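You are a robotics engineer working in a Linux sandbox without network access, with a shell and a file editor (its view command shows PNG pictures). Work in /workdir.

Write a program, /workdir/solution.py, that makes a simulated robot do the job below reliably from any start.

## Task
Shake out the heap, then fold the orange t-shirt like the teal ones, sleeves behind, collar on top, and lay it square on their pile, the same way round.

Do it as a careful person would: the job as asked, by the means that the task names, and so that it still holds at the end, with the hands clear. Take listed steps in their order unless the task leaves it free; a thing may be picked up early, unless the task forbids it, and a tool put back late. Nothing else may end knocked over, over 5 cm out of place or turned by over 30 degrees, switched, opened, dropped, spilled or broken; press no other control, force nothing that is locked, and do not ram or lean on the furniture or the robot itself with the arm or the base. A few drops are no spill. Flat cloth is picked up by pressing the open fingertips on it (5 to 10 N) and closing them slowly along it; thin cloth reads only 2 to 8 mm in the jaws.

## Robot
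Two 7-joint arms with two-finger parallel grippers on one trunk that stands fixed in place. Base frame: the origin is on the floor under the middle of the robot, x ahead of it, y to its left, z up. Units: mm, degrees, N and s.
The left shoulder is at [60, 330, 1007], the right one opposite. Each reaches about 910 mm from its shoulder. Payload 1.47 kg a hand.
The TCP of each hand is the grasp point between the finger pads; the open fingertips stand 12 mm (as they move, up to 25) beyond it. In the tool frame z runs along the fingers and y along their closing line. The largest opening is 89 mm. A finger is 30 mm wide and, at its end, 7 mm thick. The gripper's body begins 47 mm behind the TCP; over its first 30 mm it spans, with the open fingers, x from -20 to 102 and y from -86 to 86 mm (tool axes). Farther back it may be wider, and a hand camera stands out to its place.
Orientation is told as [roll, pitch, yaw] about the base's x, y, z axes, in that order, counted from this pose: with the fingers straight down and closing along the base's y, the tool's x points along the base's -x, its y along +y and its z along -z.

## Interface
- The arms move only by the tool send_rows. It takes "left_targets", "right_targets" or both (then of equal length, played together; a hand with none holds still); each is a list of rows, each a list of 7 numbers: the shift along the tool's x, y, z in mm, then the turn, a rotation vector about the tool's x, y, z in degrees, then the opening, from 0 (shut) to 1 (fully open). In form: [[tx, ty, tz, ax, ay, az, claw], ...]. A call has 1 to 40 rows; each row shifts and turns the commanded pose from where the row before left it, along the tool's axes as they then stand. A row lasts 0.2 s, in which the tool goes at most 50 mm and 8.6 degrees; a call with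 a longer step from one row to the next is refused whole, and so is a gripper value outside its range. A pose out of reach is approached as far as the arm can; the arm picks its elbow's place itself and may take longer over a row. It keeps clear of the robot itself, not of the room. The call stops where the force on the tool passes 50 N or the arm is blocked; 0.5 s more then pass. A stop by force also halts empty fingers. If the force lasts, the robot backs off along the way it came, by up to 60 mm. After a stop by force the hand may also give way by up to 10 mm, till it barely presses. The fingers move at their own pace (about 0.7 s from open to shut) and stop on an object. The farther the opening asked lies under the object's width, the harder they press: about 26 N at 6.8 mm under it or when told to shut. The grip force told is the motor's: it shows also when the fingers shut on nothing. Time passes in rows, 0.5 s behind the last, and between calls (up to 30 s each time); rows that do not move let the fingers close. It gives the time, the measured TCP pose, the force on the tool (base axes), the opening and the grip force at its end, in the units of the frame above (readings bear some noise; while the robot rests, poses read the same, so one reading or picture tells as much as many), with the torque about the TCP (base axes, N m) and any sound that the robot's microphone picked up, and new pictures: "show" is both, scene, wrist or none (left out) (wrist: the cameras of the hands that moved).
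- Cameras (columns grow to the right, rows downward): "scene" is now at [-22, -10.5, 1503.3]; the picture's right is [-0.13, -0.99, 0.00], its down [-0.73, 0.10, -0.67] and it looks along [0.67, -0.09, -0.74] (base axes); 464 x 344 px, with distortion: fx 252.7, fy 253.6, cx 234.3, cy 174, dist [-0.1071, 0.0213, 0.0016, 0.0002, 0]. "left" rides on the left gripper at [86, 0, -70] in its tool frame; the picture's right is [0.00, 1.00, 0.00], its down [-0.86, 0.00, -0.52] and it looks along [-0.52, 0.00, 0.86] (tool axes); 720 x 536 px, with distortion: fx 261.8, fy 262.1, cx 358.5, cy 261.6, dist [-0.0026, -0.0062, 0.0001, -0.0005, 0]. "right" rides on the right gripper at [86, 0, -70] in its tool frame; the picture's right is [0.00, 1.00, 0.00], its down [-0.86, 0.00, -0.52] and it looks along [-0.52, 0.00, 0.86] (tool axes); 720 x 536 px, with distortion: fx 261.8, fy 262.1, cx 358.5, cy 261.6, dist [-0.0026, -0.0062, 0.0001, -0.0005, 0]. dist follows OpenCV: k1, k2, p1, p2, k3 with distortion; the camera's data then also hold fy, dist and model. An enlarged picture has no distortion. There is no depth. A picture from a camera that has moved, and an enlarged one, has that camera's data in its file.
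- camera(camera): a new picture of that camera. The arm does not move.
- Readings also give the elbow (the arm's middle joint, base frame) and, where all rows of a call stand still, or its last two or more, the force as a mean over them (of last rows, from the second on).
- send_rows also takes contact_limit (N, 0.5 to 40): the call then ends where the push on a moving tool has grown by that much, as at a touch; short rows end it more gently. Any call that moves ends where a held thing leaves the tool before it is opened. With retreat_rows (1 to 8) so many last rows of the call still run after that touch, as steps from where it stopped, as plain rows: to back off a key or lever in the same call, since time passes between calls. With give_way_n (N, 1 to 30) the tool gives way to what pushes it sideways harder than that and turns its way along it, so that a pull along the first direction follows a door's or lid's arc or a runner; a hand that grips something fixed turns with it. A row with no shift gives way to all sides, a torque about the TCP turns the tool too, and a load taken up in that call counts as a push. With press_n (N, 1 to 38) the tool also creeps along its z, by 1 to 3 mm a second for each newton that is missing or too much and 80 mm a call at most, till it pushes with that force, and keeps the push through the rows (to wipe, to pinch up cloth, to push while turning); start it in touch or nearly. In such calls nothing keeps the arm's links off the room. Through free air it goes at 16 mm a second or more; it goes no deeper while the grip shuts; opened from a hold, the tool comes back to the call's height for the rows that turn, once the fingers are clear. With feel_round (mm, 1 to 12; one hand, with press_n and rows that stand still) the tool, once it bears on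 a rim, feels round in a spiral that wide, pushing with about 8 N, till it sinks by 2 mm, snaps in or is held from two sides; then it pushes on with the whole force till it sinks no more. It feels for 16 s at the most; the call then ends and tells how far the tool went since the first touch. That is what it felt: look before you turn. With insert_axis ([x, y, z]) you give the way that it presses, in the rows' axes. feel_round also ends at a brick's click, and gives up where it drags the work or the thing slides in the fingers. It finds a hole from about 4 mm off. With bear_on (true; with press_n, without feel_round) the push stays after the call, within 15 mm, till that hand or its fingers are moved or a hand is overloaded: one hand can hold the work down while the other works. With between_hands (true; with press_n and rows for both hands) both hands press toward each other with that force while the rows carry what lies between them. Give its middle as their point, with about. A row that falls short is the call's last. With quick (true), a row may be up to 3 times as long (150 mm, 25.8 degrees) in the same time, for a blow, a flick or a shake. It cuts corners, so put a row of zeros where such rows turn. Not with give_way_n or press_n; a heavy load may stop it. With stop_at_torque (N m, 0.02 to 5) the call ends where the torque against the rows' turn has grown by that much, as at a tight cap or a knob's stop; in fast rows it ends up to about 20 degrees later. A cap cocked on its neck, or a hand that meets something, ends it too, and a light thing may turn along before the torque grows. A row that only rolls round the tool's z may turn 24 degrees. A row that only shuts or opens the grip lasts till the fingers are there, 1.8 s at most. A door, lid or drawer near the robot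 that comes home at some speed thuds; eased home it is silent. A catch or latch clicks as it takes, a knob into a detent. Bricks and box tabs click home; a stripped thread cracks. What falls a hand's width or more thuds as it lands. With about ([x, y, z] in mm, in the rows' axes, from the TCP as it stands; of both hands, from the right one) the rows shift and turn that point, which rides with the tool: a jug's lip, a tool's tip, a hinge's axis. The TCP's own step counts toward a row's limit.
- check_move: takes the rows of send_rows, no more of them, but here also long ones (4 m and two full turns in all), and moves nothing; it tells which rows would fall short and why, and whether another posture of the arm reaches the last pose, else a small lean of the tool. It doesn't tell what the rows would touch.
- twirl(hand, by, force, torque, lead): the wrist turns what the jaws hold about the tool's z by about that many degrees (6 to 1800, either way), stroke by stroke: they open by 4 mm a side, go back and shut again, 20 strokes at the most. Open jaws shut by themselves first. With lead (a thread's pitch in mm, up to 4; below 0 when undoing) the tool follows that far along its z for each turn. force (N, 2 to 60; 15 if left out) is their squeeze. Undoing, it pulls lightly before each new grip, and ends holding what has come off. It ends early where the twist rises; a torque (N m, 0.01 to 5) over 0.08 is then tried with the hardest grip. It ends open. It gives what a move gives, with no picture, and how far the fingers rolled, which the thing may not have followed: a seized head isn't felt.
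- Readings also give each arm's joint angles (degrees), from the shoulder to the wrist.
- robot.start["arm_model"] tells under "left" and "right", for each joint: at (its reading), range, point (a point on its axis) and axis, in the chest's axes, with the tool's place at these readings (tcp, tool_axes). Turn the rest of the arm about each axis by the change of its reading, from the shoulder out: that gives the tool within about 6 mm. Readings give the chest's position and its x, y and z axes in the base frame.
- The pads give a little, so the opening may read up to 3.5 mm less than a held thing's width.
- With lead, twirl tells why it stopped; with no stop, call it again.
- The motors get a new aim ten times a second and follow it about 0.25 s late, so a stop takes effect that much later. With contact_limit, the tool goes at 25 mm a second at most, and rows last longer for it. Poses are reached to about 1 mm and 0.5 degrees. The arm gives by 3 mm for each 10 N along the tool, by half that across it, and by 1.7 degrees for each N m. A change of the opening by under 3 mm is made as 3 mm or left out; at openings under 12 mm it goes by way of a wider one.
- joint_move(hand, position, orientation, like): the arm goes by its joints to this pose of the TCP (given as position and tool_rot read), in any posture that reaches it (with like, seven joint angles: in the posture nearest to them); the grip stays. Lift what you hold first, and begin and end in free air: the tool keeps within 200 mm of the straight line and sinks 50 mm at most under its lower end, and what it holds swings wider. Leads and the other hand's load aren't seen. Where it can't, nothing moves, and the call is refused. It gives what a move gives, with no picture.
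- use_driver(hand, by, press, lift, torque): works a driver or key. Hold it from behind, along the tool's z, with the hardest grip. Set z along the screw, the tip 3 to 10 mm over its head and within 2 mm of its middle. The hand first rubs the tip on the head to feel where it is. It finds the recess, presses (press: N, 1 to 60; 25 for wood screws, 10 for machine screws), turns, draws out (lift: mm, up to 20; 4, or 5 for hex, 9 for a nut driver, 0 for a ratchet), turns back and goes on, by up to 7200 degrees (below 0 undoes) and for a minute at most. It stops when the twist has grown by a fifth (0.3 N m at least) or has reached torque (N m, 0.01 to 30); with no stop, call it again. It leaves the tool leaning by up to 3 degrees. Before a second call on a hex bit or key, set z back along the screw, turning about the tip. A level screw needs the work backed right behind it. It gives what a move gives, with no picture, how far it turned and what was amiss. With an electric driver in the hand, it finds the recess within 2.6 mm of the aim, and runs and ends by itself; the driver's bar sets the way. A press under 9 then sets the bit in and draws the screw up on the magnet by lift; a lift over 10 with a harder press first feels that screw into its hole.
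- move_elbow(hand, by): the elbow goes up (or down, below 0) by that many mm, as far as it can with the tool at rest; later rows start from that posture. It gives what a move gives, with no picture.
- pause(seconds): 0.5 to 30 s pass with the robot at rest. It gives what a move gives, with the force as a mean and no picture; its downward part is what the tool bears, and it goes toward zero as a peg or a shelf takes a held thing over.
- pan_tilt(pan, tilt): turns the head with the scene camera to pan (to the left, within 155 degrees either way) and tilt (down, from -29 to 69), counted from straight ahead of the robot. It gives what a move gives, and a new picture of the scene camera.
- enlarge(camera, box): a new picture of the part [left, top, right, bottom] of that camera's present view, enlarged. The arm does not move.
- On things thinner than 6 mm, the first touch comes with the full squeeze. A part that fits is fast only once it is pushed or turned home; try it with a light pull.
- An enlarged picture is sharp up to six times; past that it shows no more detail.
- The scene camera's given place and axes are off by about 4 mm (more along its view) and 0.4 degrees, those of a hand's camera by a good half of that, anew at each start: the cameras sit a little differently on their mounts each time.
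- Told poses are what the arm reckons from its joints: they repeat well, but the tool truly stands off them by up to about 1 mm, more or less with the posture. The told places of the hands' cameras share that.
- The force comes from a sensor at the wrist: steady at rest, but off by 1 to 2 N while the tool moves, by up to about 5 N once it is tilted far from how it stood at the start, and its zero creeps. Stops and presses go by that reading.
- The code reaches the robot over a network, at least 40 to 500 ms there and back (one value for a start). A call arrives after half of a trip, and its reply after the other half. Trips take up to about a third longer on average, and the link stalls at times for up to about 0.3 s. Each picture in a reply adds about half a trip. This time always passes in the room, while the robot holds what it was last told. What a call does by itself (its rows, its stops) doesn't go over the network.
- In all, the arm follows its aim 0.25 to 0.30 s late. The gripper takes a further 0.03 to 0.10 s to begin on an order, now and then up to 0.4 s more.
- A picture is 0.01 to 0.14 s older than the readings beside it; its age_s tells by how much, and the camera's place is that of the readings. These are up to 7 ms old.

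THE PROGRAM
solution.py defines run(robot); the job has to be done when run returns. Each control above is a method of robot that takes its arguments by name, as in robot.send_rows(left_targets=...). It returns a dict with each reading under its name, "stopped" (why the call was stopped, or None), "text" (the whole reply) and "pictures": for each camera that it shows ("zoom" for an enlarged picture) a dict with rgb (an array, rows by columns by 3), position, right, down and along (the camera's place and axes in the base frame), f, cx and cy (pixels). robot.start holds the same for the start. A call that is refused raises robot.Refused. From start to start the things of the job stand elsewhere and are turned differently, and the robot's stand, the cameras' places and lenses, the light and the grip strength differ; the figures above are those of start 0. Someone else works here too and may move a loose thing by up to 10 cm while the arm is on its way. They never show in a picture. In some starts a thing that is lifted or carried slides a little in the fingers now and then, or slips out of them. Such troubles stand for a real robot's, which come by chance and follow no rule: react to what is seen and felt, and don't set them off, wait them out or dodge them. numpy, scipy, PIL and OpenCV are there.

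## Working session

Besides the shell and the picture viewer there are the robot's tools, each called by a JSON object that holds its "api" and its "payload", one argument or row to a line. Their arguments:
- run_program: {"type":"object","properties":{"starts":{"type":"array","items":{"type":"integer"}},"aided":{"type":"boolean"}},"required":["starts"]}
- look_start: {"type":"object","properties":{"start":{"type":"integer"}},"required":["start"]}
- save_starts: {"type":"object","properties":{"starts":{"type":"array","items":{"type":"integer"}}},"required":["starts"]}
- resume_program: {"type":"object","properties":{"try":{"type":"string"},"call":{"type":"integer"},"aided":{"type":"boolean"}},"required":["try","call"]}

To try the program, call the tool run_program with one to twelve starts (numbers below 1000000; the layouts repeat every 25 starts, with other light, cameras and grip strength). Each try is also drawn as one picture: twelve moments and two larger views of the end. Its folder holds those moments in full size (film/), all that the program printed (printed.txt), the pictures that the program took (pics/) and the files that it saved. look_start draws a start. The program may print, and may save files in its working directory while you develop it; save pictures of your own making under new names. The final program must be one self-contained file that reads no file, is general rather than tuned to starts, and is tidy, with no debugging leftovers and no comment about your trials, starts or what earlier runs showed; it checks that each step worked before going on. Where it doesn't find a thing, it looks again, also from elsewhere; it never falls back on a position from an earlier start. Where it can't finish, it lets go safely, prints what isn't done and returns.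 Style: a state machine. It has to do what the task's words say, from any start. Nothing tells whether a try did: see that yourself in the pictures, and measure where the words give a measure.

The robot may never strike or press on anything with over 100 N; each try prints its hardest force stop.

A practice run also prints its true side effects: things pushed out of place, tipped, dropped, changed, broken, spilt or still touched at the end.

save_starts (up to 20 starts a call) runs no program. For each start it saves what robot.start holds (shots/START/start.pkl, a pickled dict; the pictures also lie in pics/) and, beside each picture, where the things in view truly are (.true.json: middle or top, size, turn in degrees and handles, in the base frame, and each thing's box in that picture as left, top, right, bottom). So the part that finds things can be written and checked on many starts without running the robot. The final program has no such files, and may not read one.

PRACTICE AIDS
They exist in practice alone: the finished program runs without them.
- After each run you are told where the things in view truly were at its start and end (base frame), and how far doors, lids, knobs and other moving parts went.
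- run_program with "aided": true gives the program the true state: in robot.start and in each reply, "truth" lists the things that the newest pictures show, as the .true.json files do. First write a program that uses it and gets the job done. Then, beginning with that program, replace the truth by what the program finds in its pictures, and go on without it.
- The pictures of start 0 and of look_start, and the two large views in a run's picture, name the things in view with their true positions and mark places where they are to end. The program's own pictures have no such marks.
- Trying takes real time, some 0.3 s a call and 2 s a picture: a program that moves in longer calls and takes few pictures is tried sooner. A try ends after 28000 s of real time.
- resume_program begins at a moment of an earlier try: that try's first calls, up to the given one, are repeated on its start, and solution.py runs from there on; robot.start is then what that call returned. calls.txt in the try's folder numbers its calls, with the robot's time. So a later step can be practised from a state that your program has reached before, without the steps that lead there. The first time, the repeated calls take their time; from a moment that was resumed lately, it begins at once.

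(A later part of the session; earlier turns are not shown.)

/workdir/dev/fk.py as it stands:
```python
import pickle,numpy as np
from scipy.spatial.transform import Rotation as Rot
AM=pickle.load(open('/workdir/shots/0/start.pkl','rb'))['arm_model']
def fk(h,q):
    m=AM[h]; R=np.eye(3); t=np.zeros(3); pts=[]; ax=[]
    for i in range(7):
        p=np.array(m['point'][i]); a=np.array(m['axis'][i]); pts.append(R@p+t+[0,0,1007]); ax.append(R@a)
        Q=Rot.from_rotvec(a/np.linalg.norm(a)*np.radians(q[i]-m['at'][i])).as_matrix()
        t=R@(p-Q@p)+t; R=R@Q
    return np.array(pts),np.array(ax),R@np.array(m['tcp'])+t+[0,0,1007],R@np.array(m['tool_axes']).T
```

```bash
cd /workdir; sed -n 640,930p dev/core.py; cat dev/dbg.py dev/v10.py dev/build.sh dev/fs.py
```

```text
        self.missing = 'the shirt is shaken out, but not folded or on the pile'
        self.draw_out(half, spins, np.clip(hanging.depth, 260, HANG_LENGTH),
                      self.lane - np.clip(hanging.middle, -50, 50), self.edge + 30, 8)
        return self.look

    def spread(self):
        """Hangs the shirt from its hem corners and lays it flat, or turns it if its front faces the robot."""
        frame, corners = self.hem.frame, []
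        for side in (1, -1):
            u = np.clip(np.median(frame.ends(self.view.shirt, side * (self.hem.width / 2 - np.arange(15.0, 35)))[0]), -25, 35)
            v = side * np.median(frame.sides(self.view.shirt, u + np.arange(15.0, 35))[side > 0])
            corner = frame.at(u + 12, side * (np.clip(v, 120, 175) - 18))
            corners.append(corner + frame.along * max(0, self.edge + 12 - corner[0]))
        right, left = sorted(corners, key=lambda corner: corner[0] if self.turned else corner[1], reverse=self.turned)
        spin = wrapped(bearing(frame.along) + 90, -60, 180)
        grips = {hand: touching(hand, corner, self.surface(corner), spin, 0.35, self.lean_past(corner, other))
                 for hand, corner, other in (('left', left, right), ('right', right, left))}
        self.turned = False
        self.take(grips, drift=15 * frame.along)
        spins = dict.fromkeys(SIDE, 90 * np.sign(spin + wrapped(90 - bearing(left - right))))
        half, hanging = self.lift_and_shake(spins)
        if hanging.print_seen:
            self.turn(half, spins)
        else:
            self.draw_out(half, spins, HANG_LENGTH, self.lane, self.edge + HEM_INSET, HEM_SWEEP)
        return self.look

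    def tuck(self):
        """Peels one side up along its fold line and lays it back on top of the hanging sleeve."""
        front, side, shirt = self.front, self.side, self.view.shirt
        out = side * across(front.along)
        far, near = ('left', 'right')[::side]
        line = side * (self.pile.width / 2 - FOLD_SPREAD)
        hem, shoulder = (np.median(end) for end in front.ends(shirt, line + np.arange(-8.0, 9)))
        low_end = front.at(hem + 17, line)
        low_end += front.along * max(0, self.edge + 14 - low_end[0])
        spin = bearing(front.along)
        self.take({far: touching(far, front.at(shoulder - 22, line) + 3 * out, self.table, spin, TUCK_CLAW),
                   near: touching(near, low_end + 3 * out, self.table, spin, TUCK_CLAW, 20 * front.along)},
                  drift=-7 * out)
        held = self.arms.poses()

        def ridge(inward, up, pull, lean, step):
            return {hand: shifted(p, front.along * pull * (0.5 if hand == far else -0.5) - out * inward, up, -out * lean)
                    for hand, p in held.items()} | {'step': step}

        high, low = TUCK_LEAN
        self.tucks[side] += 1
        self.arms.move(ridge(10, 22, TUCK_PULL / 2, 0, 15),
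                       ridge(PEEL / 2, 0.55 * PEEL, TUCK_PULL, high / 2, 30),
                       ridge(PEEL - 8, PEEL, TUCK_PULL, high, 30),
                       ridge(PEEL - 8, PEEL, TUCK_PULL, high, 30),
                       ridge(58, 58, TUCK_PULL, high, 22),
                       ridge(22, 20, TUCK_PULL, (high + low) / 2, 16),
                       ridge(5 - TUCK_DRAG, 6 + low / 3, TUCK_PULL / 3, low, 10))
        self.arms.release(TUCK_SWEEP * out)
        return self.look

    def stack(self):
        """Lifts the strip at the line that halves it and lays the hanging packet on the pile."""
        front, shirt = self.front, self.view.shirt
        length = self.pile.length + 2
        fold = front.ends(shirt, np.arange(-70.0, 71, 2))[1].max() - length
        edges = [np.median(edge) for edge in front.sides(shirt, fold + np.arange(-15.0, 16))]
        self.take({hand: touching(hand, front.at(fold - 4, edges[side > 0] - 15 * side), self.table,
                                  bearing(front.along) + 90 * side, STACK_CLAW, -8 * side * across(front.along))
                   for hand, side in SIDE.items()}, drift=7 * front.along)
        held = self.arms.poses()
        self.missing = 'the shirt is not folded on the pile'
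        self.arms.move(*({hand: shifted(p, front.along * ahead + across(front.along) * SIDE[hand] * STACK_PULL / 2, up)
                          for hand, p in held.items()} | {'step': 30}
                         for ahead, up in ((10, 35), (60, 140), (100, 240), (60, self.pile_top - self.table + 270))))
        self.lay_on_pile(length)
        return self.inspect

    def inspect(self):
        """Measures the packet against the pile."""
        frame, length, width = self.pile
        view = View(self.pictures_from(frame.origin - (40, 0), 290, 18), self.pile_top + 8)
        low, high = frame.sides(view.shirt, np.arange(-0.4 * length, 0.33 * length, 4))
        near, far = frame.ends(view.shirt, np.arange(-0.37 * width, 0.37 * width, 4))
        errors = np.r_[low + width / 2, high - width / 2, near + length / 2, far.max() - length / 2]
        front = find_front(view, frame.along, width)
        if front and abs(errors).max() < TOLERANCE and front.along @ frame.along > np.cos(np.radians(12)):
            print('The shirt lies folded on the pile, within %.0f mm of its edges.' % abs(errors).max())
            return self.finish
        self.missing = 'the shirt is not square on the pile (%.0f mm off)' % abs(errors).max()
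        return self.give_up

    def recover(self):
        """Puts down what is still held: where it was pinched, or drawn out along the lane."""
        arms = self.arms
        poses = arms.poses()
        free = {hand: shifted(p, up=max(0, self.table + 130 - p[2]), claw=0.4)
                for hand, p in poses.items() if hand not in arms.holding}
        if free:
            arms.move(free, {hand: self.parked(hand) for hand in free})
        if any(poses[hand][2] > self.table + 170 for hand in arms.holding):
            for x, up in ((HANG_X, HANG_HEIGHT), (820, 380), (self.edge + 60, 15)):
                centre = np.array([x, self.lane])
                arms.move({hand: pose(centre + (0, SIDE[hand] * 110 * (len(arms.holding) - 1)), self.table + up)
                           for hand in arms.holding} | {'step': 38})
        elif arms.holding:
            arms.move({hand: shifted(p, up=8) for hand, p in arms.holding.items()} | {'step': 25})
        if arms.holding:
            arms.release(-8 * unit(0), claw=0.45)
        return self.look

    def give_up(self):
        """Lets go and reports what is left undone."""
        print('Not done: %s.' % self.missing)
        self.arms.holding = {}
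        try:
            self.arms.move({hand: shifted(p, up=2, claw=0.6) for hand, p in self.arms.poses(self.arms.aim).items()})
            self.finish()
        except (Trouble, self.robot.Refused) as trouble:
            print('The hands could not be drawn back: %s' % trouble)

    def finish(self):
        self.arms.move({hand: shifted(p, up=max(0, self.table + 160 - p[2]))
                        for hand, p in self.arms.poses(self.arms.aim).items()})

    # -- seeing

    def parked(self, hand):
        return pose((530, 210 * SIDE[hand]), self.table + 170, claw=0.4)

    def pictures_from(self, xy, height, lean):
        """A wide and an enlarged picture from the left hand, with the right one out of the way."""
        poses = self.arms.poses()
        near = min(SIDE, key=lambda hand: poses[hand][0])
        legs = [{'left': pose(xy, self.table + height, (lean, 0), claw=1), 'right': self.parked('right')}]
        if abs(poses['left'][1] - poses['right'][1]) < 120:
            legs.insert(0, {hand: pose(p[:2] + (0, 200 * SIDE[hand] * (hand == near)), max(p[2], self.table + 150),
                                       (p[3], 0), p[5], p[6]) for hand, p in poses.items()})
        elif poses['right'][1] > 100:
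            legs.insert(0, {'right': pose((520, 20), self.table + 200, spin=poses['right'][5] / 2, claw=0.4)})
        wide = self.arms.move(*legs, show='wrist')['left']
        return [wide, self.robot.enlarge(camera='left', box=[130, 0, 590, 342])['pictures']['zoom']]

    def map_table(self):
        """Finds the table's near edge, what stands on it, and the middle of the free lane."""
        view = self.view
        top = opened(view.wood | view.shirt, 8)[:, -150 - CORNER[1]:150 - CORNER[1]]
        self.edge = float(np.median(top.argmax(0)) + CORNER[0])
        self.obstacles = opened(view.grey & ~view.shirt, 5)
        self.obstacles[:int(self.edge) + 200 - CORNER[0]] = False
        taken = points(self.obstacles | opened(view.teal, 5))
        taken = taken[taken[:, 0] < self.edge + 470, 1]
        self.lane = float(np.clip((taken[taken > 0].min(initial=300) + taken[taken < 0].max(initial=-300)) / 2, 0, 35))

    def surface(self, xy):
        """Height of what lies under a place: the pile or the table."""
        frame, length, width = self.pile
        offset = xy - frame.origin
        on_pile = abs(offset @ frame.along) < length / 2 + 15 and abs(offset @ across(frame.along)) < width / 2 + 15
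        return self.pile_top if on_pile else self.table

    def clear_spin(self, hand, xy):
        """The spin that keeps the hand's knuckles and camera off the things that stand around."""
        body = np.array([(x, y) for x in (-20, 20) for y in (-72, 72)] + [(x, y) for x in (60, 105) for y in (-25, 25)])
        spins = [-SIDE[hand] * spin for spin in (0, 30, 60, 90)]
        return min(spins, key=lambda spin: values_at(self.obstacles, Frame(xy, unit(spin)).at(*body.T)).sum())

    @staticmethod
    def lean_past(place, other):
        """The nearer of two hands in line leans its wrist back, away from the other arm."""
        return (20, 0) if other[0] - place[0] > 200 else (0, 0)

    def lies_ready(self):
        """Whether the shirt lies at full length, in the lane, collar away from the robot."""
        front = self.front
        hem = np.median(front.ends(self.view.shirt, np.arange(-60.0, 61, 5))[0])
        low, high = front.sides(self.view.shirt, np.arange(hem + 40, -40, 10))
        widths = [np.median(edge * side) > 130 or self.tucks[side] for side, edge in ((-1, low), (1, high))]
        return (abs(hem + PRINT_TO_HEM) < 35 and all(widths) and abs(bearing(front.along)) < 10
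                and abs(front.origin[1] - self.lane) < 50 and abs(front.origin[0] - PRINT_TO_HEM - self.edge) < 45)

    def choose_fold(self):
        edges = self.front.sides(self.view.shirt, np.arange(20 - PRINT_TO_HEM, PRINT_TO_COLLAR, 4))
        for self.side, edge in zip((-1, 1), edges):
            if (edge * self.side).max() > self.pile.width / 2 + 16 and self.tucks[self.side] < 2:
                return self.tuck
        return self.stack

    def still_there(self, picture, xy):
        """Whether a hand's camera sees the cloth round xy as the last look did."""
        view = View([picture], self.table + 3)
        around = xy + np.mgrid[-45:46:3, -45:46:3].reshape(2, -1).T
        known = values_at(view.orange | view.wood, around) > 0.9
        changed = abs(values_at(view.orange, around) - values_at(self.view.orange, around)) > 0.5
        return known.mean() < 0.25 or changed[known].mean() < 0.25

    # -- handling

    def take(self, grips, drift=None, hover=90):
        """Hovers over the grips, makes sure the cloth has not been moved, and pinches it."""
        above = {hand: shifted(p, up=hover) for hand, p in grips.items()}
        legs = [above]
        if len(grips) == 2:
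            gap = grips['left'][:2] - grips['right'][:2]
            near = 'left' if gap[0] < 0 else 'right'
            if abs(gap[0]) > abs(gap[1]):
                legs.insert(0, above | {near: shifted(above[near], (0, 190 * SIDE[near]), 40)})
            elif gap[1] < 240:
                legs.insert(0, {hand: shifted(p, (0, 60 * SIDE[hand]), 30) for hand, p in above.items()})
        pictures = self.arms.move(*legs, show='wrist')
        if not all(self.still_there(pictures[hand], p[:2]) for hand, p in grips.items()):
            raise Trouble('the shirt has been moved')
        self.arms.pinch(grips, {hand: 7 * SIDE[hand] * -across(unit(p[5])) if drift is None else drift
                                for hand, p in grips.items()})

    def lift_and_shake(self, spins):
        """Lifts the shirt clear, draws it taut and shakes it. Returns half the hands' gap and the sight."""
        arms = self.arms
        held = arms.poses()
        start, gap = (held['left'][:2] + held['right'][:2]) / 2, held['left'][:2] - held['right'][:2]
        centre, z = np.array([HANG_X, 0]), self.table + HANG_HEIGHT
        half, angle = max(0.45 * np.linalg.norm(gap), 105), wrapped(bearing(gap), -90)
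        arms.move({hand: shifted(p, up=40) for hand, p in held.items()},
                  *(abreast(start + share * (centre - start), half, z - lower, spins, angle + share * (90 - angle))
                    for share, lower in ((0.2, 230), (0.6, 90), (1, 0))))
        arms.move({hand: shifted(p, (0, SIDE[hand] * (285 - half))) for hand, p in arms.poses().items()} | {'step': 5},
                  contact_limit=3)
        half = arms.half_gap() - 6
        top = abreast(centre, half, z + 80, spins)
        bottom = {hand: shifted(p, up=-100) for hand, p in top.items()}
        arms.move(top)
        pictures = arms.move(*(leg | {'step': 140} for leg in (bottom, bottom, top, top, bottom, bottom)),
                             quick=True, show='scene')
        return half, find_hanging(pictures['scene'], self.table, np.r_[centre, z - 20])

    def draw_out(self, half, spins, depth, y, x_end, sweep):
        """Lowers the hanging shirt while drawing it toward the robot, and lets go at x_end."""
        last = abreast(np.array([x_end, y]), half, self.table + 30, spins, lean=(HEM_LEAN, 0))
        for p in last.values():
            p[2] = self.table + 5 + clearance(p, 0.3)
        first = np.array([min(x_end + depth + 15, 895), self.table + depth + 15])
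        legs = []
        for share in (0, 0, 1 / 3, 2 / 3, 1):
            x, z = first + share * (np.array([x_end + 35, last['left'][2] + 22]) - first)
            legs.append(abreast(np.array([x, y]), half, z, spins, lean=(HEM_LEAN * share, 0)) | {'step': 38 if share else 48})
        self.arms.move(*legs, last | {'step': 20})
        self.arms.release(-sweep * unit(0))

    def turn(self, half, spins):
        """Lays the hem down a quarter turn round, so that the hands can swap corners and turn it on."""
        x = self.edge + 45 + half
        spins = dict.fromkeys(SIDE, 90)
        legs = [abreast(np.array([x, self.lane + y]), half, self.table + up, spins, angle, lean)
                for y, up, angle, lean in ((60, 390, 45, (0, 0)), (120, 220, 0, (15, 0)), (-15, 45, 0, (20, 0)),
                                           (-45, 30, 0, (20, 0)))]
        for p in legs[-1].values():
            p[2] = self.table + 5 + clearance(p, 0.3)
        self.arms.move(*legs[:2], legs[2] | {'step': 35}, legs[3] | {'step': 18})
        self.arms.release(HEM_SWEEP * unit(-90))
        self.turned = True

    def over_pile(self, half, u, v, z, lean):
        """Poses that hold the packet's fold over the pile; it is slewed or held back if reach demands."""
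        frame = self.pile.frame
        for back, slew in ((back, slew) for back in range(0, 200, 2) for slew in range(0, 21, 4)):
            centre, line = frame.at(u - back, v), unit(bearing(frame.along) + 90 - slew)
            if np.linalg.norm(np.r_[centre - half * line, z] - SHOULDER['right']) < FULL_REACH:
                break
        along = np.r_[frame.along * np.sin(np.radians(lean)), -np.cos(np.radians(lean))]
        return {hand: pointing(hand, np.r_[centre + side * half * line, z], along - np.r_[0.14 * side * line, 0],
                               np.r_[side * line, 0])
                for hand, side in SIDE.items()}

    def lay_on_pile(self, length):
        """Touches the collar down at the pile's collar end and draws the fold back to its other end."""
        arms, half = self.arms, self.arms.half_gap()
        high = self.pile_top + length - BITE
        picture = arms.move(self.over_pile(half, 0, -150, high + 55, 20) | {'step': 35}, show='wrist')['left']
        seen = find_pile(View([picture], self.pile_top - 15), self.pile.frame.along)
        if seen and abs(seen.length - self.pile.length) + abs(seen.width - self.pile.width) < 25:
            if np.linalg.norm(seen.frame.at(100, 0) - self.pile.frame.at(100, 0)) > 15:
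                self.pile = self.pile._replace(frame=seen.frame)
        first, last = length / 2 - STACK_SHORT, BITE + 3 - length / 2
        legs = [self.over_pile(half, first - 50, 0, high + 40, 35) | {'step': 35},
                self.over_pile(half, first, 0, high + 22, 45) | {'step': 25}]
        for share in (0, 0.15, 0.35, 0.6, 0.85):
            z = high + share * (self.pile_top + 26 - high)
            legs.append(self.over_pile(half, first + share * (last - first), 0, z, 45 - 10 * share) | {'step': 20})
        arms.move(*legs, self.over_pile(half, last, 0, self.pile_top + 17, 35) | {'step': 10})
        arms.release(-45 * self.pile.frame.along, claw=0.35)


def run(robot):
    Job(robot).run()


# ---- dev wrapper
import builtins, pickle, time, sys
_log = open('log.txt', 'w'); _t0 = time.time(); D = dict(T=None, P=None, n=0, clock=0)
def print(*a):
    _log.write(' '.join(map(str, a)) + '\n'); _log.flush()
def _note(l):
    for t in l.get('truth', []) or []:
        if 'orange' in t['name']: D['T'] = t; D['fresh'] = True
        if 'teal' in t['name'] and t['centre'][2] > 765: D['P'] = t
def _keep(tag, pics):
    D['n'] += 1; pickle.dump(dict(pictures=pics, T=D['T'], P=D['P']), open('%02d_%s.pkl' % (D['n'], tag), 'wb'))
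class Proxy:
    def __init__(s, r): s.r = r; s.start = r.start; s.Refused = r.Refused; _note(r.start); s.k = 0
    def __getattr__(s, name):
        def call(**k):
            fs = []; f = sys._getframe(1)
            while f and len(fs) < 4: fs.append(f.f_code.co_name); f = f.f_back
            if name == 'send_rows' and D.get('fault'): k = D['fault'](fs, k)
            D['fresh'] = False; l = getattr(s.r, name)(**k); _note(l); s.k += 1; D['clock'] = l.get('clock', D['clock'])
            if name in ('enlarge', 'camera'): return l
            print('#%d %s t=%.1f w=%.0f' % (s.k, '<'.join(x for x in fs if x not in ('move', 'run', 'inner')), l['clock'], time.time() - _t0), ' | '.join(
                '%s %s op%.1f F%s e%.0f' % (h[0], np.int_(np.round(l[h + '_position'] + 25 * (Rotation.from_euler('xyz', l[h + '_tool_rot'], degrees=True).as_matrix() @ [0, 0, -1.]))).tolist(), l[h + '_opening'], l[h + '_ft_force'], l[h + '_elbow'][1]) for h in SIDE))
            extra = [t for t in l['text'].split('\n') if t and not any(t.startswith(x) for x in ('clock', 'left_', 'right_', 'chest', 'head', 'left joints', 'right joints', 'stops so'))]
            extra = [t for t in extra if 'as much as was asked' not in t]
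            if extra: print('  !!', extra)
            if D['fresh'] and 'own_corners' in D['T']: print('     T', np.int_(D['T']['own_corners']).tolist(), D['T']['neck'], D['T']['lies_open'], D['T']['top_z'])
            return l
        return call
def _wrap(name, fmt=lambda r: r):
    f = globals()[name]
    def inner(*a, **k):
        r = f(*a, **k); print('  ', name, fmt(r)); return r
    globals()[name] = inner
np.set_printoptions(precision=2, suppress=True, legacy='1.25' if np.__version__ >= '2' else False)
for _n in ('surface_height', 'find_pile', 'find_hem', 'find_front', 'find_ends', 'find_hanging'): _wrap(_n)
class DevJob(Job):
    last = 'survey'
    def pictures_from(s, xy, height, lean):
        p = Job.pictures_from(s, xy, height, lean); who = sys._getframe(1).f_code.co_name
        _keep({'look': s.last, 'inspect': 'final'}.get(who, who), dict(left=p[0], zoom=p[1]))
        if who == 'inspect':
            c = project(s.robot.start['pictures']['scene'], np.array([[[*s.pile.frame.origin, 790.]]])); u, v = int(c[0][0, 0]), int(c[1][0, 0])
            _keep('oblique', dict(zoom=s.robot.enlarge(camera='scene', box=[u - 60, v - 45, u + 60, v + 45])['pictures']['zoom'])); print('FINAL', D['T'], D['P'])
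        return p
    def map_table(s): Job.map_table(s); print('   edge', s.edge, 'lane', s.lane, 'table', s.table, 'pile_top', s.pile_top)
    def still_there(s, picture, xy):
        view = View([picture], s.table + 3); around = xy + np.mgrid[-45:46:3, -45:46:3].reshape(2, -1).T
        known = values_at(view.orange | view.wood, around) > 0.9; changed = abs(values_at(view.orange, around) - values_at(s.view.orange, around)) > 0.5
        print('   still', xy, round(known.mean(), 2), round(changed[known].mean(), 2) if known.any() else None)
        return Job.still_there(s, picture, xy) or D.get('trust')
    def choose_fold(s):
        lo, hi = s.front.sides(s.view.shirt, np.arange(-240., 150, 30)); print('   strip', np.int_(lo).tolist(), np.int_(hi).tolist()); return Job.choose_fold(s)
def _state(name):
    def inner(s):
        print('==', name, 'table', s.table)
        if name != 'look': s.last = name
        if D['clock'] > D['limit'] and name not in ('inspect', 'stack'): print('dev time limit'); return None
        return getattr(Job, name)(s)
    inner.__name__ = name; setattr(DevJob, name, inner)
for _n in MOST_TRIES.keys() | {'look', 'inspect'}: _state(_n)
def run(robot):
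    k = FS.get(round(robot.start['pictures']['scene']['f'], 1)); D['limit'] = LIMIT
    V = VARS.get(k, {}); print(k, V); D.update({a: b for a, b in V.items() if a.islower()}); globals().update({a: b for a, b in V.items() if not a.islower()})
    D.setdefault('trust', TRUST)
    DevJob(Proxy(robot)).run()
LIMIT = 230; TRUST = True
VARS = {0: {}, 5: dict(TUCK_DRAG=25., PEEL=135.), 7: dict(TUCK_DRAG=0., TUCK_LEAN=(0., 0.)), 8: dict(FOLD_SPREAD=6.),
        10: dict(PEEL=110., TUCK_LEAN=(30., 25.), TUCK_DRAG=15.), 12: dict(FOLD_SPREAD=18., STACK_SHORT=10.),
        14: dict(HEM_INSET=30., HEM_SWEEP=40., PEEL=145.), 15: dict(TUCK_SWEEP=6., STACK_PULL=0.),
        1: {}, 2: dict(STACK_SHORT=30.), 3: dict(TUCK_PULL=8.), 4: dict(HEM_LEAN=0.)}
#!/bin/sh
cd /workdir; cat dev/core.py dev/fs.py dev/$1.py dev/dbg.py > solution.py; python3 -m py_compile solution.py && echo built
FS = {252.7: 0, 240.6: 1, 230.5: 2, 271.9: 3, 272.6: 4, 234.8: 5, 258.4: 6, 230.8: 7, 221.4: 8, 227.7: 9, 272.3: 10, 233.6: 11, 246.6: 12, 268.2: 13, 253.7: 14, 213.9: 15, 226.3: 16, 225.2: 17, 262.1: 18, 237.0: 19, 260.7: 20, 264.6: 21, 228.0: 22, 263.3: 23, 228.9: 24}
```

```bash
cd /workdir; cat dev/show.py; cat dev/mock2.py; ls runs | tail -15; ls runs/011_start7 runs/011_start7/film; nproc; free -g
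```

```text
import sys,glob,json,pickle; sys.path.insert(0,'/workdir/dev')
from cam import *
def load(path):
    p={k:(np.array(v) if isinstance(v,list) else v) for k,v in json.load(open(path[:-4]+'.json')).items()}
    p['rgb']=cv2.imread(path)[...,::-1].copy(); return p
def mont(ims,cols,h=None,name='/tmp/m.png'):
    h=h or max(i.shape[0] for i in ims)
    ims=[cv2.resize(i,(int(i.shape[1]*h/i.shape[0]),h),interpolation=cv2.INTER_AREA if h<i.shape[0] else cv2.INTER_CUBIC) for i in ims]
    rows=[np.hstack(ims[i:i+cols]) for i in range(0,len(ims),cols)]
    w=max(r.shape[1] for r in rows)
    save(name,np.vstack([np.pad(r,((0,0),(0,w-r.shape[1]),(0,0))) for r in rows]))
def top(path,z=743,box=(400,950,-350,350),s=1.0):
    p=load(path) if isinstance(path,str) else path
    return grid(ortho(p,z,*box,s),*box,s)
def tag(im,t):
    im=im.copy(); cv2.putText(im,str(t),(5,im.shape[0]-8),0,0.6,(255,255,0),2); return im
def pk(path):
    d=pickle.load(open(path,'rb')); p=d['pictures']; return p.get('zoom') or p.get('left'), d.get('T')
def toppk(path,box=(400,950,-300,300),s=1.0,z=743):
    p,T=pk(path); im=ortho(p,z,*box,s)
    if T:
        for q,c in zip(T['own_corners']+[T['neck']],[(0,255,0)]*2+[(0,255,255)]*2+[(255,0,255)]):
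            cv2.circle(im,(int((box[3]-q[1])/s),int((box[1]-q[0])/s)),3,c,-1)
    for x in range(-(-box[0]//100)*100,box[1],100): cv2.putText(im,'-%d'%x,(0,int((box[1]-x)/s)+4),0,0.4,(255,255,255))
    for y in range(-(-box[2]//100)*100,box[3],100): cv2.putText(im,'|%d'%y,(int((box[3]-y)/s)-1,10),0,0.4,(255,255,255))
    return tag(im,path.split('/')[-2][4:]+' '+path.split('/')[-1][:-4]+(' %.2f'%T['lies_open'] if T else ''))
def stages(run,starts,tags,h=300):
    ims=[]
    for s in starts:
        fs=sorted(glob.glob(f'/workdir/runs/{run}_start{s}/*.pkl')); fs=[f for f in fs if any(f[:-4].endswith(t) for t in tags)]
        row=[toppk(f,(450,850,180,520),1.0,800) if 'final' in f else toppk(f,(410,910,-230,230)) for f in fs]
        ims.append(np.hstack([cv2.resize(i,(int(i.shape[1]*h/i.shape[0]),h),interpolation=cv2.INTER_AREA) for i in row]))
    mont(ims,1,h)
"""Dry run of core.py with canned looks."""
import sys,pickle,json; sys.path.insert(0,'/workdir/dev')
from mock import Mock
from show import load
exec(open('/workdir/dev/core.py').read()); np.set_printoptions(precision=1,suppress=True)
def mk(start,looks,pile=(640,355,5),seen=(0,),**consts):
    globals().update(consts)
    m=Mock(start,looks); it=iter(looks); sn=iter(seen)
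    globals()['find_hanging']=lambda *a: Hanging(300,0,bool(next(sn,0)))
    class J(Job):
        def survey(s):
            s.arms.unfold(980); s.pictures_from((610,50),410,18,1); s.pictures_from((600,330),290,18,1)
            s.table=740; s.pile_top=781; s.view=View([m.start['pictures']['left']],743); s.map_table(); s.edge=447; s.lane=18
            s.pile=Pile(Frame(np.array(pile[:2],float),unit(pile[2])),213,178); return s.shake_out
        def pictures_from(s,xy,h,lean,skip=0):
            m.cur=m.start['pictures']|{'zoom':0}; Job.pictures_from(s,xy,h,lean)
            if skip: return
            p=pickle.load(open('/workdir/runs/'+next(it),'rb'))['pictures']; print('  t',round(m.t),'calls',m.calls); return [p['left'],p['zoom']]
        def still_there(s,*a): return True
    for n in MOST_TRIES.keys()-{'survey'}|{'inspect'}:
        def f(s,n=n): print('==',n); return getattr(Job,n)(s)
        f.__name__=n; setattr(J,n,f)
    J(m).run(); print('end',round(m.t))
if __name__=='__main__':
    mk(0,['009_start0/02_pass1.pkl']+['009_start0/03_pass2.pkl']*4+['009_start0/05_side.pkl']*1+['009_start0/07_final.pkl'],pile=(666,352,21))
010_start22
010_start7
010_start8
011_start0
011_start1
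011_start10
011_start12
011_start14
011_start15
011_start2
011_start3
011_start4
011_start5
011_start7
011_start8
runs/011_start7:
01_survey.pkl
02_survey.pkl
03_shake_out.pkl
04_spread.pkl
05_tuck.pkl
06_tuck.pkl
07_final.pkl
08_oblique.pkl
calls.txt
film
film.png
log.txt
pics
printed.txt
solution.py

runs/011_start7/film:
00_0s.png
01_16s.png
02_28s.png
03_45s.png
04_56s.png
05_69s.png
06_82s.png
07_95s.png
08_110s.png
09_137s.png
10_154s.png
11_164s.png
2
               total        used        free      shared  buff/cache   available
Mem:               3           0           3           0           0           3
Swap:              0           0           0
```

```bash
cd /workdir; cat runs/011_start7/log.txt | cut -c1-260; cat dev/ik.py
```

```text
7 {'TUCK_DRAG': 0.0, 'TUCK_LEAN': (0.0, 0.0)}
== survey table 722.4
#1 unfold<survey t=4.1 w=3 l [438, 151, 987] op88.8 F[0.0, 0.0, 0.1] e345 | r [541, -230, 938] op88.8 F[0.2, 0.2, -0.1] e-315
     T [[562, -45, 741], [634, -36, 741], [690, -139, 741], [586, 36, 741]] [725.0, -63.0, 745.0] 0.21 851.0
#2 unfold<survey t=8.2 w=5 l [540, 230, 937] op88.8 F[-0.2, 0.2, 0.0] e314 | r [541, -230, 938] op88.8 F[0.1, 0.0, -0.1] e-315
     T [[562, -45, 741], [634, -36, 741], [690, -139, 741], [586, 36, 741]] [725.0, -63.0, 745.0] 0.21 851.0
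#3 pictures_from<pictures_from<survey t=10.0 w=10 l [610, 50, 1132] op88.8 F[-0.1, -0.2, -0.6] e265 | r [530, -209, 892] op35.9 F[0.1, -0.1, -0.1] e-310
     T [[562, -45, 741], [634, -36, 741], [690, -139, 741], [586, 36, 741]] [725.0, -63.0, 745.0] 0.21 851.0
#5 pictures_from<pictures_from<survey t=12.6 w=14 l [593, 355, 1012] op88.8 F[-0.1, 0.0, -0.4] e336 | r [529, -210, 893] op35.9 F[-0.1, 0.2, 0.1] e-310
     T [[562, -45, 741], [634, -36, 741], [690, -139, 741], [586, 36, 741]] [725.0, -63.0, 745.0] 0.21 851.0
   surface_height 736.4
   surface_height 773.4
   edge 447.0 lane 11.0 table 736.4 pile_top 777.4
   find_pile Pile(frame=Frame(origin=array([633.01, 355.66]), along=array([ 1.  , -0.01])), length=224.0, width=184.0)
== shake_out table 736.4
   find_ends [array([ 692.52, -140.57]), array([578.84,  44.13])]
#7 shake_out t=16.1 w=19 l [549, 245, 937] op37.3 F[0.0, 0.2, 0.2] e315 | r [529, -210, 893] op35.9 F[-0.1, 0.2, 0.0] e-310
     T [[562, -45, 741], [634, -36, 741], [690, -139, 741], [586, 36, 741]] [725.0, -63.0, 745.0] 0.21 851.0
#8 take<shake_out t=17.5 w=21 l [549, 245, 937] op37.3 F[0.1, 0.2, 0.0] e315 | r [693, -140, 878] op35.9 F[0.2, -0.5, 0.7] e-264
     T [[562, -45, 741], [634, -36, 741], [690, -139, 741], [586, 36, 741]] [725.0, -63.0, 745.0] 0.21 851.0
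   still [ 692.52 -140.57] 0.76 0.01
#9 pinch<take<shake_out t=19.4 w=25 l [549, 245, 937] op37.3 F[0.1, 0.0, 0.1] e315 | r [693, -141, 756] op35.9 F[-0.1, 0.1, 0.2] e-259
     T [[562, -45, 741], [634, -36, 741], [690, -138, 741], [586, 36, 741]] [725.0, -63.0, 745.0] 0.21 851.0
#10 pinch<take<shake_out t=20.6 w=32 l [549, 245, 937] op37.3 F[0.0, 0.0, 0.2] e315 | r [692, -141, 748] op35.9 F[-0.2, 0.1, 0.3] e-258
     T [[562, -45, 741], [634, -36, 741], [691, -138, 741], [586, 36, 741]] [725.0, -63.0, 745.0] 0.2 851.0
#11 pinch<take<shake_out t=21.8 w=41 l [549, 245, 937] op37.3 F[-0.1, 0.0, 0.1] e315 | r [694, -140, 743] op35.9 F[-1.7, -0.1, 6.0] e-258
     T [[562, -45, 741], [634, -37, 741], [692, -138, 741], [586, 36, 741]] [725.0, -63.0, 745.0] 0.2 851.0
#12 pinch<take<shake_out t=23.4 w=54 l [549, 245, 937] op37.3 F[0.0, 0.0, 0.2] e315 | r [695, -134, 744] op5.1 F[-0.9, -1.7, 7.2] e-255
     T [[562, -45, 741], [635, -39, 741], [695, -133, 745], [586, 36, 741]] [726.0, -64.0, 745.0] 0.2 850.0
#13 shake_out t=24.8 w=65 l [549, 245, 937] op37.3 F[0.1, 0.1, 0.1] e315 | r [651, -160, 766] op3.2 F[0.0, 0.0, 0.1] e-270
     T [[561, -44, 741], [637, -52, 741], [651, -159, 767], [586, 36, 741]] [726.0, -67.0, 744.0] 0.22 844.0
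#14 take<shake_out t=26.4 w=78 l [579, 45, 878] op37.3 F[0.3, -0.1, 0.1] e249 | r [651, -159, 765] op3.2 F[0.1, 0.1, -0.2] e-270
     T [[561, -44, 741], [637, -52, 741], [651, -159, 767], [586, 36, 741]] [726.0, -67.0, 744.0] 0.22 844.0
   still [578.84  44.13] 0.97 0.02
#15 pinch<take<shake_out t=28.5 w=94 l [578, 43, 756] op37.3 F[0.3, 0.0, 0.0] e231 | r [651, -159, 765] op3.2 F[0.0, 0.1, 0.0] e-270
     T [[561, -44, 741], [637, -52, 741], [651, -159, 767], [586, 36, 741]] [726.0, -67.0, 744.0] 0.22 844.0
#16 pinch<take<shake_out t=29.7 w=105 l [578, 43, 748] op37.3 F[0.1, 0.1, 0.5] e230 | r [651, -159, 765] op3.2 F[0.1, 0.1, 0.2] e-270
     T [[561, -44, 741], [637, -52, 741], [651, -159, 767], [586, 36, 741]] [726.0, -67.0, 744.0] 0.22 844.0
#17 pinch<take<shake_out t=30.9 w=117 l [579, 42, 744] op37.5 F[-0.4, -0.1, 5.7] e230 | r [651, -159, 765] op3.2 F[0.2, 0.1, 0.1] e-270
     T [[561, -44, 741], [637, -52, 741], [651, -159, 767], [587, 36, 741]] [726.0, -67.0, 744.0] 0.22 844.0
#18 pinch<take<shake_out t=32.5 w=132 l [580, 37, 745] op2.7 F[-0.6, 0.9, 7.4] e228 | r [651, -159, 765] op3.2 F[0.0, -0.1, 0.2] e-270
     T [[561, -44, 741], [637, -52, 741], [651, -159, 767], [592, 37, 740]] [726.0, -67.0, 744.0] 0.22 844.0
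#19 lift_and_shake<shake_out t=35.7 w=165 l [619, 104, 1197] op2.4 F[0.1, 0.1, -0.3] e282 | r [620, -106, 1201] op3.2 F[-0.5, -0.2, 0.0] e-284
     T [[667, 97, 870], [628, -55, 901], [619, -106, 1203], [631, 105, 1194]] [715.0, -55.0, 1043.0] 0.2 1215.0
#20 lift_and_shake<shake_out t=42.3 w=210 l [619, 244, 1197] op2.7 F[0.1, -2.9, -0.1] e318 | r [621, -245, 1201] op3.2 F[0.1, 3.1, -0.1] e-319
     T [[622, 122, 921], [598, -165, 937], [620, -244, 1203], [631, 244, 1194]] [618.0, -2.0, 1131.0] 0.16 1217.0
#21 lift_and_shake<shake_out t=43.3 w=217 l [620, 239, 1280] op2.4 F[0.1, -1.8, -0.7] e313 | r [620, -239, 1280] op3.2 F[0.1, 1.8, -0.1] e-315
     T [[630, 128, 998], [599, -162, 1010], [620, -239, 1282], [632, 239, 1278]] [625.0, 0.0, 1206.0] 0.15 1294.0
#22 lift_and_shake<shake_out t=45.4 w=233 l [621, 238, 1180] op2.4 F[0.3, -1.6, -0.5] e324 | r [620, -239, 1180] op3.2 F[0.0, 1.6, 0.4] e-324
     T [[630, 126, 897], [605, -166, 911], [620, -239, 1182], [633, 238, 1178]] [630.0, -1.0, 1105.0] 0.14 1195.0
   find_hanging Hanging(depth=298.0, middle=-7.85230459480837, print_seen=False)
#23 draw_out<shake_out t=50.4 w=276 l [476, 257, 750] op2.4 F[0.4, -1.5, 0.3] e311 | r [476, -219, 750] op3.2 F[0.7, 2.1, 0.7] e-304
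     T [[753, 147, 750], [724, -159, 742], [477, -218, 752], [488, 258, 744]] [549.0, 11.0, 746.0] 0.67 768.0
#24 release<draw_out<shake_out t=52.4 w=290 l [469, 258, 840] op26.5 F[0.2, 0.2, 0.1] e330 | r [468, -219, 840] op26.7 F[0.3, 0.4, 0.4] e-324
     T [[742, 147, 750], [727, -161, 742], [465, -224, 763], [482, 230, 748]] [549.0, -1.0, 746.0] 0.67 776.0
== look table 740.5015230660663
#25 pictures_from<pictures_from<look t=55.4 w=297 l [610, 49, 1150] op88.8 F[0.1, 0.0, 0.0] e265 | r [530, -210, 910] op35.9 F[0.0, 0.3, 0.2] e-311
     T [[742, 147, 750], [727, -161, 742], [465, -224, 763], [482, 230, 748]] [549.0, -1.0, 746.0] 0.67 776.0
   find_front None
   find_hem Hem(frame=Frame(origin=array([742.78,  -4.99]), along=array([-1.  ,  0.04])), width=316.0, fit=0.9256976)
== spread table 740.5015230660663
#27 take<spread t=60.0 w=305 l [728, 135, 831] op30.8 F[0.2, -0.1, 0.3] e246 | r [718, -144, 831] op32.7 F[0.0, 0.1, 0.0] e-276
     T [[742, 147, 750], [727, -161, 742], [465, -224, 763], [482, 230, 748]] [549.0, -1.0, 746.0] 0.67 776.0
   still [728.44 134.73] 0.89 0.03
   still [ 717.64 -143.15] 0.71 0.02
#28 pinch<take<spread t=62.5 w=310 l [729, 135, 749] op30.8 F[0.1, 0.0, 0.1] e242 | r [717, -143, 748] op32.7 F[-0.2, 0.0, 0.2] e-274
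     T [[742, 147, 750], [728, -161, 742], [465, -224, 763], [482, 230, 748]] [549.0, -1.0, 746.0] 0.67 776.0
#29 pinch<take<spread t=64.3 w=319 l [729, 135, 742] op30.8 F[-0.1, 0.1, 3.2] e242 | r [717, -142, 742] op31.3 F[-0.9, -0.4, 4.6] e-274
     T [[741, 149, 749], [728, -162, 744], [465, -224, 763], [482, 230, 748]] [549.0, -1.0, 746.0] 0.67 776.0
#30 pinch<take<spread t=65.9 w=329 l [716, 134, 742] op3.5 F[1.6, 0.1, 5.0] e241 | r [706, -142, 743] op5.7 F[2.0, 0.0, 6.6] e-277
     T [[716, 148, 750], [705, -153, 749], [466, -225, 763], [482, 230, 748]] [550.0, -1.0, 746.0] 0.64 776.0
#31 lift_and_shake<spread t=69.4 w=354 l [618, 125, 1196] op3.2 F[0.2, 0.1, -0.5] e281 | r [616, -125, 1195] op2.7 F[0.2, 0.0, -0.2] e-297
     T [[615, 139, 1203], [615, -138, 1202], [617, -162, 853], [600, 168, 865]] [617.0, -2.0, 788.0] 0.16 1212.0
#32 lift_and_shake<spread t=71.8 w=367 l [617, 153, 1195] op3.2 F[0.1, -2.4, -0.3] e292 | r [617, -155, 1195] op2.7 F[0.2, 2.5, -0.2] e-306
     T [[615, 167, 1203], [615, -168, 1201], [635, -183, 855], [609, 179, 863]] [618.0, -2.0, 796.0] 0.11 1211.0
#33 lift_and_shake<spread t=72.9 w=374 l [620, 149, 1280] op3.2 F[0.0, -1.0, -0.3] e294 | r [621, -149, 1280] op2.7 F[0.0, 1.0, -0.1] e-305
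     T [[616, 163, 1287], [618, -162, 1286], [645, -179, 939], [627, 175, 946]] [620.0, -1.0, 878.0] 0.11 1295.0
#34 lift_and_shake<spread t=75.0 w=388 l [620, 149, 1181] op3.2 F[-0.2, -0.7, -0.2] e315 | r [619, -148, 1182] op2.7 F[0.2, 1.0, 0.2] e-313
     T [[616, 163, 1188], [616, -160, 1187], [656, -169, 841], [630, 178, 848]] [615.0, -2.0, 778.0] 0.11 1197.0
   find_hanging Hanging(depth=430.0, middle=2.2404024144869217, print_seen=False)
#35 draw_out<spread t=81.6 w=431 l [467, 159, 749] op3.2 F[0.8, -0.8, 0.5] e278 | r [467, -137, 749] op2.7 F[0.3, 0.4, 0.2] e-294
     T [[466, 171, 759], [466, -149, 757], [738, -195, 741], [714, 170, 741]] [859.0, -2.0, 742.0] 0.86 769.0
#36 release<draw_out<spread t=84.0 w=443 l [435, 159, 839] op26.7 F[0.3, 0.0, -0.1] e329 | r [435, -136, 839] op26.7 F[0.1, -0.2, -0.1] e-311
     T [[443, 167, 748], [444, -144, 746], [738, -195, 741], [714, 170, 741]] [859.0, -2.0, 742.0] 0.91 769.0
== look table 740.5015230660663
#37 pictures_from<pictures_from<look t=87.1 w=447 l [610, 50, 1151] op88.3 F[-0.1, -0.3, -0.1] e254 | r [530, -211, 910] op35.9 F[0.0, 0.0, 0.2] e-315
     T [[443, 167, 748], [444, -144, 746], [738, -195, 741], [714, 170, 741]] [859.0, -2.0, 742.0] 0.91 769.0
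   find_front Frame(origin=array([699.92,   5.04]), along=array([ 1.  , -0.02]))
   strip [-162, -160, -161, -160, -159, -159, -157, -157, -174, -211, -211, -178, -141] [160, 160, 160, 160, 160, 159, 159, 158, 191, 193, 180, 158, 128]
== tuck table 740.5015230660663
#39 take<tuck t=91.7 w=455 l [474, -72, 836] op31.3 F[0.0, -0.1, 0.0] e222 | r [845, -79, 838] op32.7 F[0.3, 0.0, 0.4] e-236
     T [[443, 167, 748], [444, -144, 746], [738, -195, 741], [714, 170, 741]] [859.0, -2.0, 742.0] 0.91 769.0
   still [844.6  -79.91] 0.77 0.01
   still [473.15 -72.39] 0.79 0.0
#40 pinch<take<tuck t=95.4 w=468 l [473, -74, 754] op31.3 F[0.1, 0.0, 0.0] e187 | r [845, -80, 756] op30.0 F[0.2, 0.0, 0.1] e-232
     T [[443, 167, 748], [445, -144, 746], [738, -195, 741], [714, 170, 741]] [859.0, -2.0, 742.0] 0.91 769.0
#41 pinch<take<tuck t=96.6 w=475 l [476, -74, 747] op31.6 F[-0.4, 0.3, 2.7] e184 | r [850, -80, 750] op30.0 F[-0.5, 0.1, 2.6] e-232
     T [[443, 167, 748], [445, -143, 748], [738, -195, 741], [714, 170, 741]] [859.0, -2.0, 742.0] 0.91 769.0
#42 pinch<take<tuck t=97.8 w=483 l [477, -75, 747] op31.6 F[-1.4, 0.3, 6.0] e183 | r [852, -80, 750] op30.0 F[-1.5, 0.5, 5.6] e-232
     T [[443, 167, 748], [447, -143, 748], [738, -195, 741], [714, 170, 741]] [860.0, 0.0, 742.0] 0.91 769.0
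#43 pinch<take<tuck t=99.5 w=495 l [479, -70, 746] op3.2 F[0.8, -1.3, 6.3] e185 | r [855, -74, 750] op3.2 F[-0.3, -1.7, 6.3] e-229
     T [[443, 158, 747], [451, -125, 746], [753, -195, 741], [714, 170, 741]] [861.0, -8.0, 742.0] 0.87 769.0
#44 tuck t=104.3 w=565 l [475, -62, 749] op2.7 F[0.1, 0.8, 3.0] e191 | r [857, -68, 753] op3.2 F[0.9, 0.8, 3.3] e-227
     T [[446, 158, 747], [452, -28, 741], [776, -21, 741], [714, 170, 741]] [860.0, -8.0, 742.0] 0.67 769.0
#45 release<tuck t=106.5 w=578 l [475, -81, 838] op25.9 F[-0.1, 0.0, 0.1] e218 | r [855, -88, 839] op26.7 F[0.1, 0.1, 0.3] e-240
     T [[446, 158, 747], [449, -33, 741], [776, -22, 741], [715, 169, 741]] [860.0, -10.0, 742.0] 0.68 769.0
== look table 740.5015230660663
#46 pictures_from<pictures_from<look t=110.2 w=584 l [610, 50, 1150] op88.8 F[0.2, 0.0, -0.1] e256 | r [530, -210, 912] op35.6 F[0.1, 0.0, 0.0] e-314
     T [[446, 158, 747], [449, -33, 741], [776, -22, 741], [715, 169, 741]] [860.0, -10.0, 742.0] 0.68 769.0
   find_front Frame(origin=array([706.43,   0.22]), along=array([ 1.  , -0.02]))
   strip [-88, -89, -87, -84, -83, -81, -82, -81, -81, -82, -84, -85, -86] [155, 154, 155, 154, 154, 154, 154, 155, 198, 193, 175, 150, 119]
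== tuck table 740.5015230660663
#48 take<tuck t=114.3 w=589 l [844, 80, 839] op30.8 F[0.0, 0.0, 0.0] e222 | r [473, 88, 837] op32.4 F[0.1, 0.1, 0.4] e-239
     T [[446, 158, 747], [449, -33, 741], [776, -22, 741], [715, 169, 741]] [860.0, -10.0, 742.0] 0.68 769.0
   still [844.63  79.1 ] 0.81 0.0
   still [473.28  87.53] 0.79 0.0
#49 pinch<take<tuck t=116.7 w=597 l [845, 79, 756] op30.8 F[0.1, 0.0, -0.1] e219 | r [473, 88, 754] op32.4 F[0.1, 0.0, 0.0] e-214
     T [[446, 158, 747], [449, -33, 741], [776, -22, 741], [715, 169, 741]] [860.0, -10.0, 742.0] 0.68 769.0
#50 pinch<take<tuck t=118.4 w=608 l [850, 78, 749] op30.8 F[-0.6, 0.1, 2.4] e220 | r [476, 88, 747] op30.8 F[0.3, 0.6, 2.4] e-211
     T [[447, 158, 747], [449, -33, 741], [776, -22, 741], [717, 168, 741]] [861.0, -11.0, 742.0] 0.68 769.0
#51 pinch<take<tuck t=119.7 w=614 l [852, 78, 749] op30.8 F[-1.5, -0.2, 5.0] e221 | r [476, 89, 747] op30.8 F[-1.1, -0.3, 7.0] e-211
     T [[447, 158, 747], [449, -33, 741], [776, -22, 741], [719, 168, 741]] [861.0, -11.0, 742.0] 0.68 769.0
#52 pinch<take<tuck t=121.3 w=623 l [855, 72, 749] op3.2 F[-0.1, 1.2, 6.2] e219 | r [477, 83, 747] op6.5 F[0.3, 1.6, 5.4] e-214
     T [[448, 141, 747], [450, -31, 742], [776, -22, 741], [729, 165, 741]] [863.0, -6.0, 742.0] 0.64 768.0
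#53 tuck t=126.1 w=653 l [856, 65, 752] op3.2 F[-0.5, -1.2, 3.5] e213 | r [473, 76, 750] op3.5 F[-0.2, -0.6, 3.6] e-217
     T [[444, 48, 741], [451, -31, 742], [777, -22, 741], [764, 33, 741]] [862.0, -7.0, 742.0] 0.47 771.0
#54 release<tuck t=128.3 w=667 l [856, 86, 838] op26.7 F[0.2, -0.2, 0.2] e224 | r [474, 96, 839] op26.5 F[-0.1, 0.2, -0.1] e-233
     T [[444, 54, 741], [451, -31, 742], [777, -22, 741], [764, 34, 741]] [862.0, 0.0, 742.0] 0.5 770.0
== look table 740.5015230660663
#55 pictures_from<pictures_from<look t=132.3 w=672 l [610, 51, 1149] op88.8 F[0.0, -0.1, -0.1] e253 | r [530, -210, 909] op35.6 F[-0.1, 0.1, -0.1] e-315
     T [[444, 54, 741], [451, -31, 742], [777, -22, 741], [764, 34, 741]] [862.0, -1.0, 742.0] 0.5 770.0
   find_front Frame(origin=array([710.16,   4.73]), along=array([ 1.  , -0.03]))
   strip [-90, -90, -90, -87, -87, -85, -86, -85, -84, -84, -84, -84, -83] [90, 90, 90, 90, 89, 88, 87, 84, 82, 82, 83, 83, 87]
== stack table 740.5015230660663
#57 take<stack t=136.9 w=678 l [651, 70, 834] op39.7 F[0.0, 0.1, 0.0] e224 | r [647, -56, 832] op38.9 F[0.1, 0.0, -0.4] e-251
     T [[444, 54, 741], [451, -31, 742], [777, -22, 741], [764, 34, 741]] [862.0, -1.0, 742.0] 0.5 770.0
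   still [651.11  70.37] 0.93 0.02
   still [647.31 -56.24] 0.8 0.05
#58 pinch<take<stack t=139.1 w=685 l [651, 71, 750] op39.7 F[0.0, 0.1, -0.1] e214 | r [647, -55, 751] op38.9 F[-0.1, 0.0, 0.6] e-243
     T [[444, 54, 741], [451, -31, 742], [777, -22, 741], [764, 34, 741]] [861.0, -1.0, 742.0] 0.5 770.0
#59 pinch<take<stack t=140.4 w=695 l [652, 69, 744] op39.7 F[-0.6, 1.0, 3.7] e213 | r [647, -55, 746] op38.9 F[-1.0, -0.5, 3.5] e-242
     T [[444, 54, 741], [452, -32, 742], [776, -22, 741], [764, 34, 741]] [860.0, -2.0, 742.0] 0.5 770.0
#60 pinch<take<stack t=142.0 w=713 l [660, 68, 745] op7.6 F[-1.8, 0.3, 7.2] e213 | r [654, -53, 746] op4.9 F[-1.8, -0.4, 7.2] e-241
     T [[468, 54, 742], [475, -33, 742], [769, -23, 741], [757, 33, 741]] [850.0, -4.0, 742.0] 0.46 771.0
#61 stack t=145.2 w=743 l [719, 70, 1049] op6.5 F[0.3, -0.2, -0.8] e242 | r [715, -60, 1047] op4.9 F[0.2, 0.3, -1.9] e-257
     T [[714, 56, 850], [702, -67, 858], [701, -10, 889], [696, 5, 907]] [745.0, -4.0, 850.0] 0.12 1067.0
#62 lay_on_pile<stack t=147.2 w=758 l [631, 270, 1050] op6.5 F[-0.4, -0.4, -0.4] e325 | r [632, 140, 1055] op4.3 F[0.1, -0.2, -0.6] e-176
     T [[630, 254, 852], [617, 121, 865], [614, 180, 893], [608, 199, 909]] [658.0, 186.0, 855.0] 0.12 1069.0
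   find_pile Pile(frame=Frame(origin=array([628.5 , 334.55]), along=array([ 1.  , -0.01])), length=219.0, width=141.0)
#63 lay_on_pile<stack t=154.1 w=810 l [537, 422, 799] op5.9 F[0.5, -0.1, 0.2] e336 | r [533, 293, 800] op4.1 F[0.7, 0.2, 0.0] e-83
     T [[722, 425, 800], [694, 287, 787], [687, 334, 795], [666, 352, 790]] [721.0, 339.0, 783.0] 0.29 824.0
#64 release<lay_on_pile<stack t=156.9 w=821 l [492, 422, 889] op31.3 F[0.4, -0.3, -0.3] e340 | r [487, 294, 891] op30.8 F[0.0, 0.0, -0.1] e-100
     T [[723, 425, 798], [695, 287, 787], [687, 334, 794], [666, 352, 790]] [721.0, 339.0, 783.0] 0.29 824.0
== inspect table 740.5015230660663
#65 pictures_from<pictures_from<inspect t=161.8 w=826 l [593, 356, 1030] op88.8 F[-0.1, 0.2, 0.0] e331 | r [531, -210, 908] op36.7 F[0.0, 0.1, -0.1] e-306
     T [[723, 425, 798], [695, 287, 787], [687, 334, 794], [666, 352, 790]] [721.0, 339.0, 783.0] 0.29 824.0
FINAL {'name': 'orange t-shirt', 'centre': [626.0, 346.0, 798.0], 'corners': [[521.0, 273.0, 791.0], [712.0, 227.0, 786.0], [712.0, 452.0, 788.0], [530.0, 440.0, 802.0]], 'top_z': 824.0, 'own_corners': [[723.0, 425.0, 798.0], [695.0, 287.0, 787.0], [687.0, 334
   find_front None
Not done: the shirt is not square on the pile (108 mm off).
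#68 give_up t=163.1 w=829 l [593, 356, 1033] op52.9 F[0.0, 0.1, -0.4] e331 | r [531, -210, 910] op53.7 F[0.0, 0.1, -0.5] e-307
     T [[723, 425, 798], [695, 287, 787], [687, 334, 794], [666, 352, 790]] [721.0, 339.0, 783.0] 0.29 824.0
#69 finish<give_up t=163.9 w=829 l [593, 356, 1033] op52.9 F[0.0, 0.1, -0.4] e331 | r [531, -210, 910] op53.7 F[0.2, 0.0, -0.3] e-306
     T [[723, 425, 798], [695, 287, 787], [687, 334, 794], [666, 352, 790]] [721.0, 339.0, 783.0] 0.29 824.0
import sys; sys.path.insert(0,'/workdir/dev')
exec(open('/workdir/dev/core.py').read())
from fk import fk
from scipy.optimize import least_squares
def ik(h,p,ey=None,q0=None):
    R=axes(p); tcp=p[:3]-25*R[:,2]
    def res(q):
        pts,ax,t,T=fk(h,q); r=[*(t-tcp),*(Rotation.from_matrix(T@R.T).as_rotvec()*200)]
        r.append((pts[3][1]-ey)*.2 if ey is not None else (pts[3][2]-1400)*.01); return r
    s=least_squares(res,q0 if q0 is not None else [15,45,5,85,0,45,15+p[5]*-1]); return s.x,np.linalg.norm(s.fun[:6])
def segs(h,q):
    pts,ax,t,T=fk(h,q); j7=t-247*T[:,2]
    return [(pts[3],pts[4]),(pts[4],j7),(j7,t-60*T[:,2]),(pts[1],pts[3])]
def dist(ql,qr):
    s=np.linspace(0,1,25)[:,None]; A=[a+s*(b-a) for a,b in segs('left',ql)]; B=[a+s*(b-a) for a,b in segs('right',qr)]
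    D=np.array([[cdist(a,b).min() for b in B] for a in A]); return round(D.min()),np.unravel_index(D.argmin(),D.shape)
if __name__=='__main__':
    np.set_printoptions(precision=0,suppress=True,legacy='1.25')
    def case(name,l,le,r,re):
        l=in_reach('left',l); r=in_reach('right',r); ql,a=ik('left',l,le); qr,b=ik('right',r,re); print(name,dist(ql,qr),ql,qr,round(a),round(b),fk('left',ql)[0][3],fk('right',qr)[0][3])
    case('1 blocked',pose((481,-28),841,(20,0)),271,pose((848,-38),839,(35,0)),-183)
    case('10 ok',pose((475,-62),834,(20,0)),214,pose((851,-65),839,(35,0)),-230)
    case('10 blocked',pose((850,91),838,(31,0)),209,pose((472,78),838,(20,0)),-257)
    case('10 ok low',pose((850,90),756,(31,0)),206,pose((474,91),753,(20,0)),-226)
    for nl in (0,20,30,40):
      for y in (-75,-50):
        for z,dy in ((750,0),(810,0),(875,117)):
            case(f'R lean{nl} y{y} z{z}',pose((475,y+dy),z,(nl,0)),None,pose((860,y+dy),z,(35,0)),None)
```

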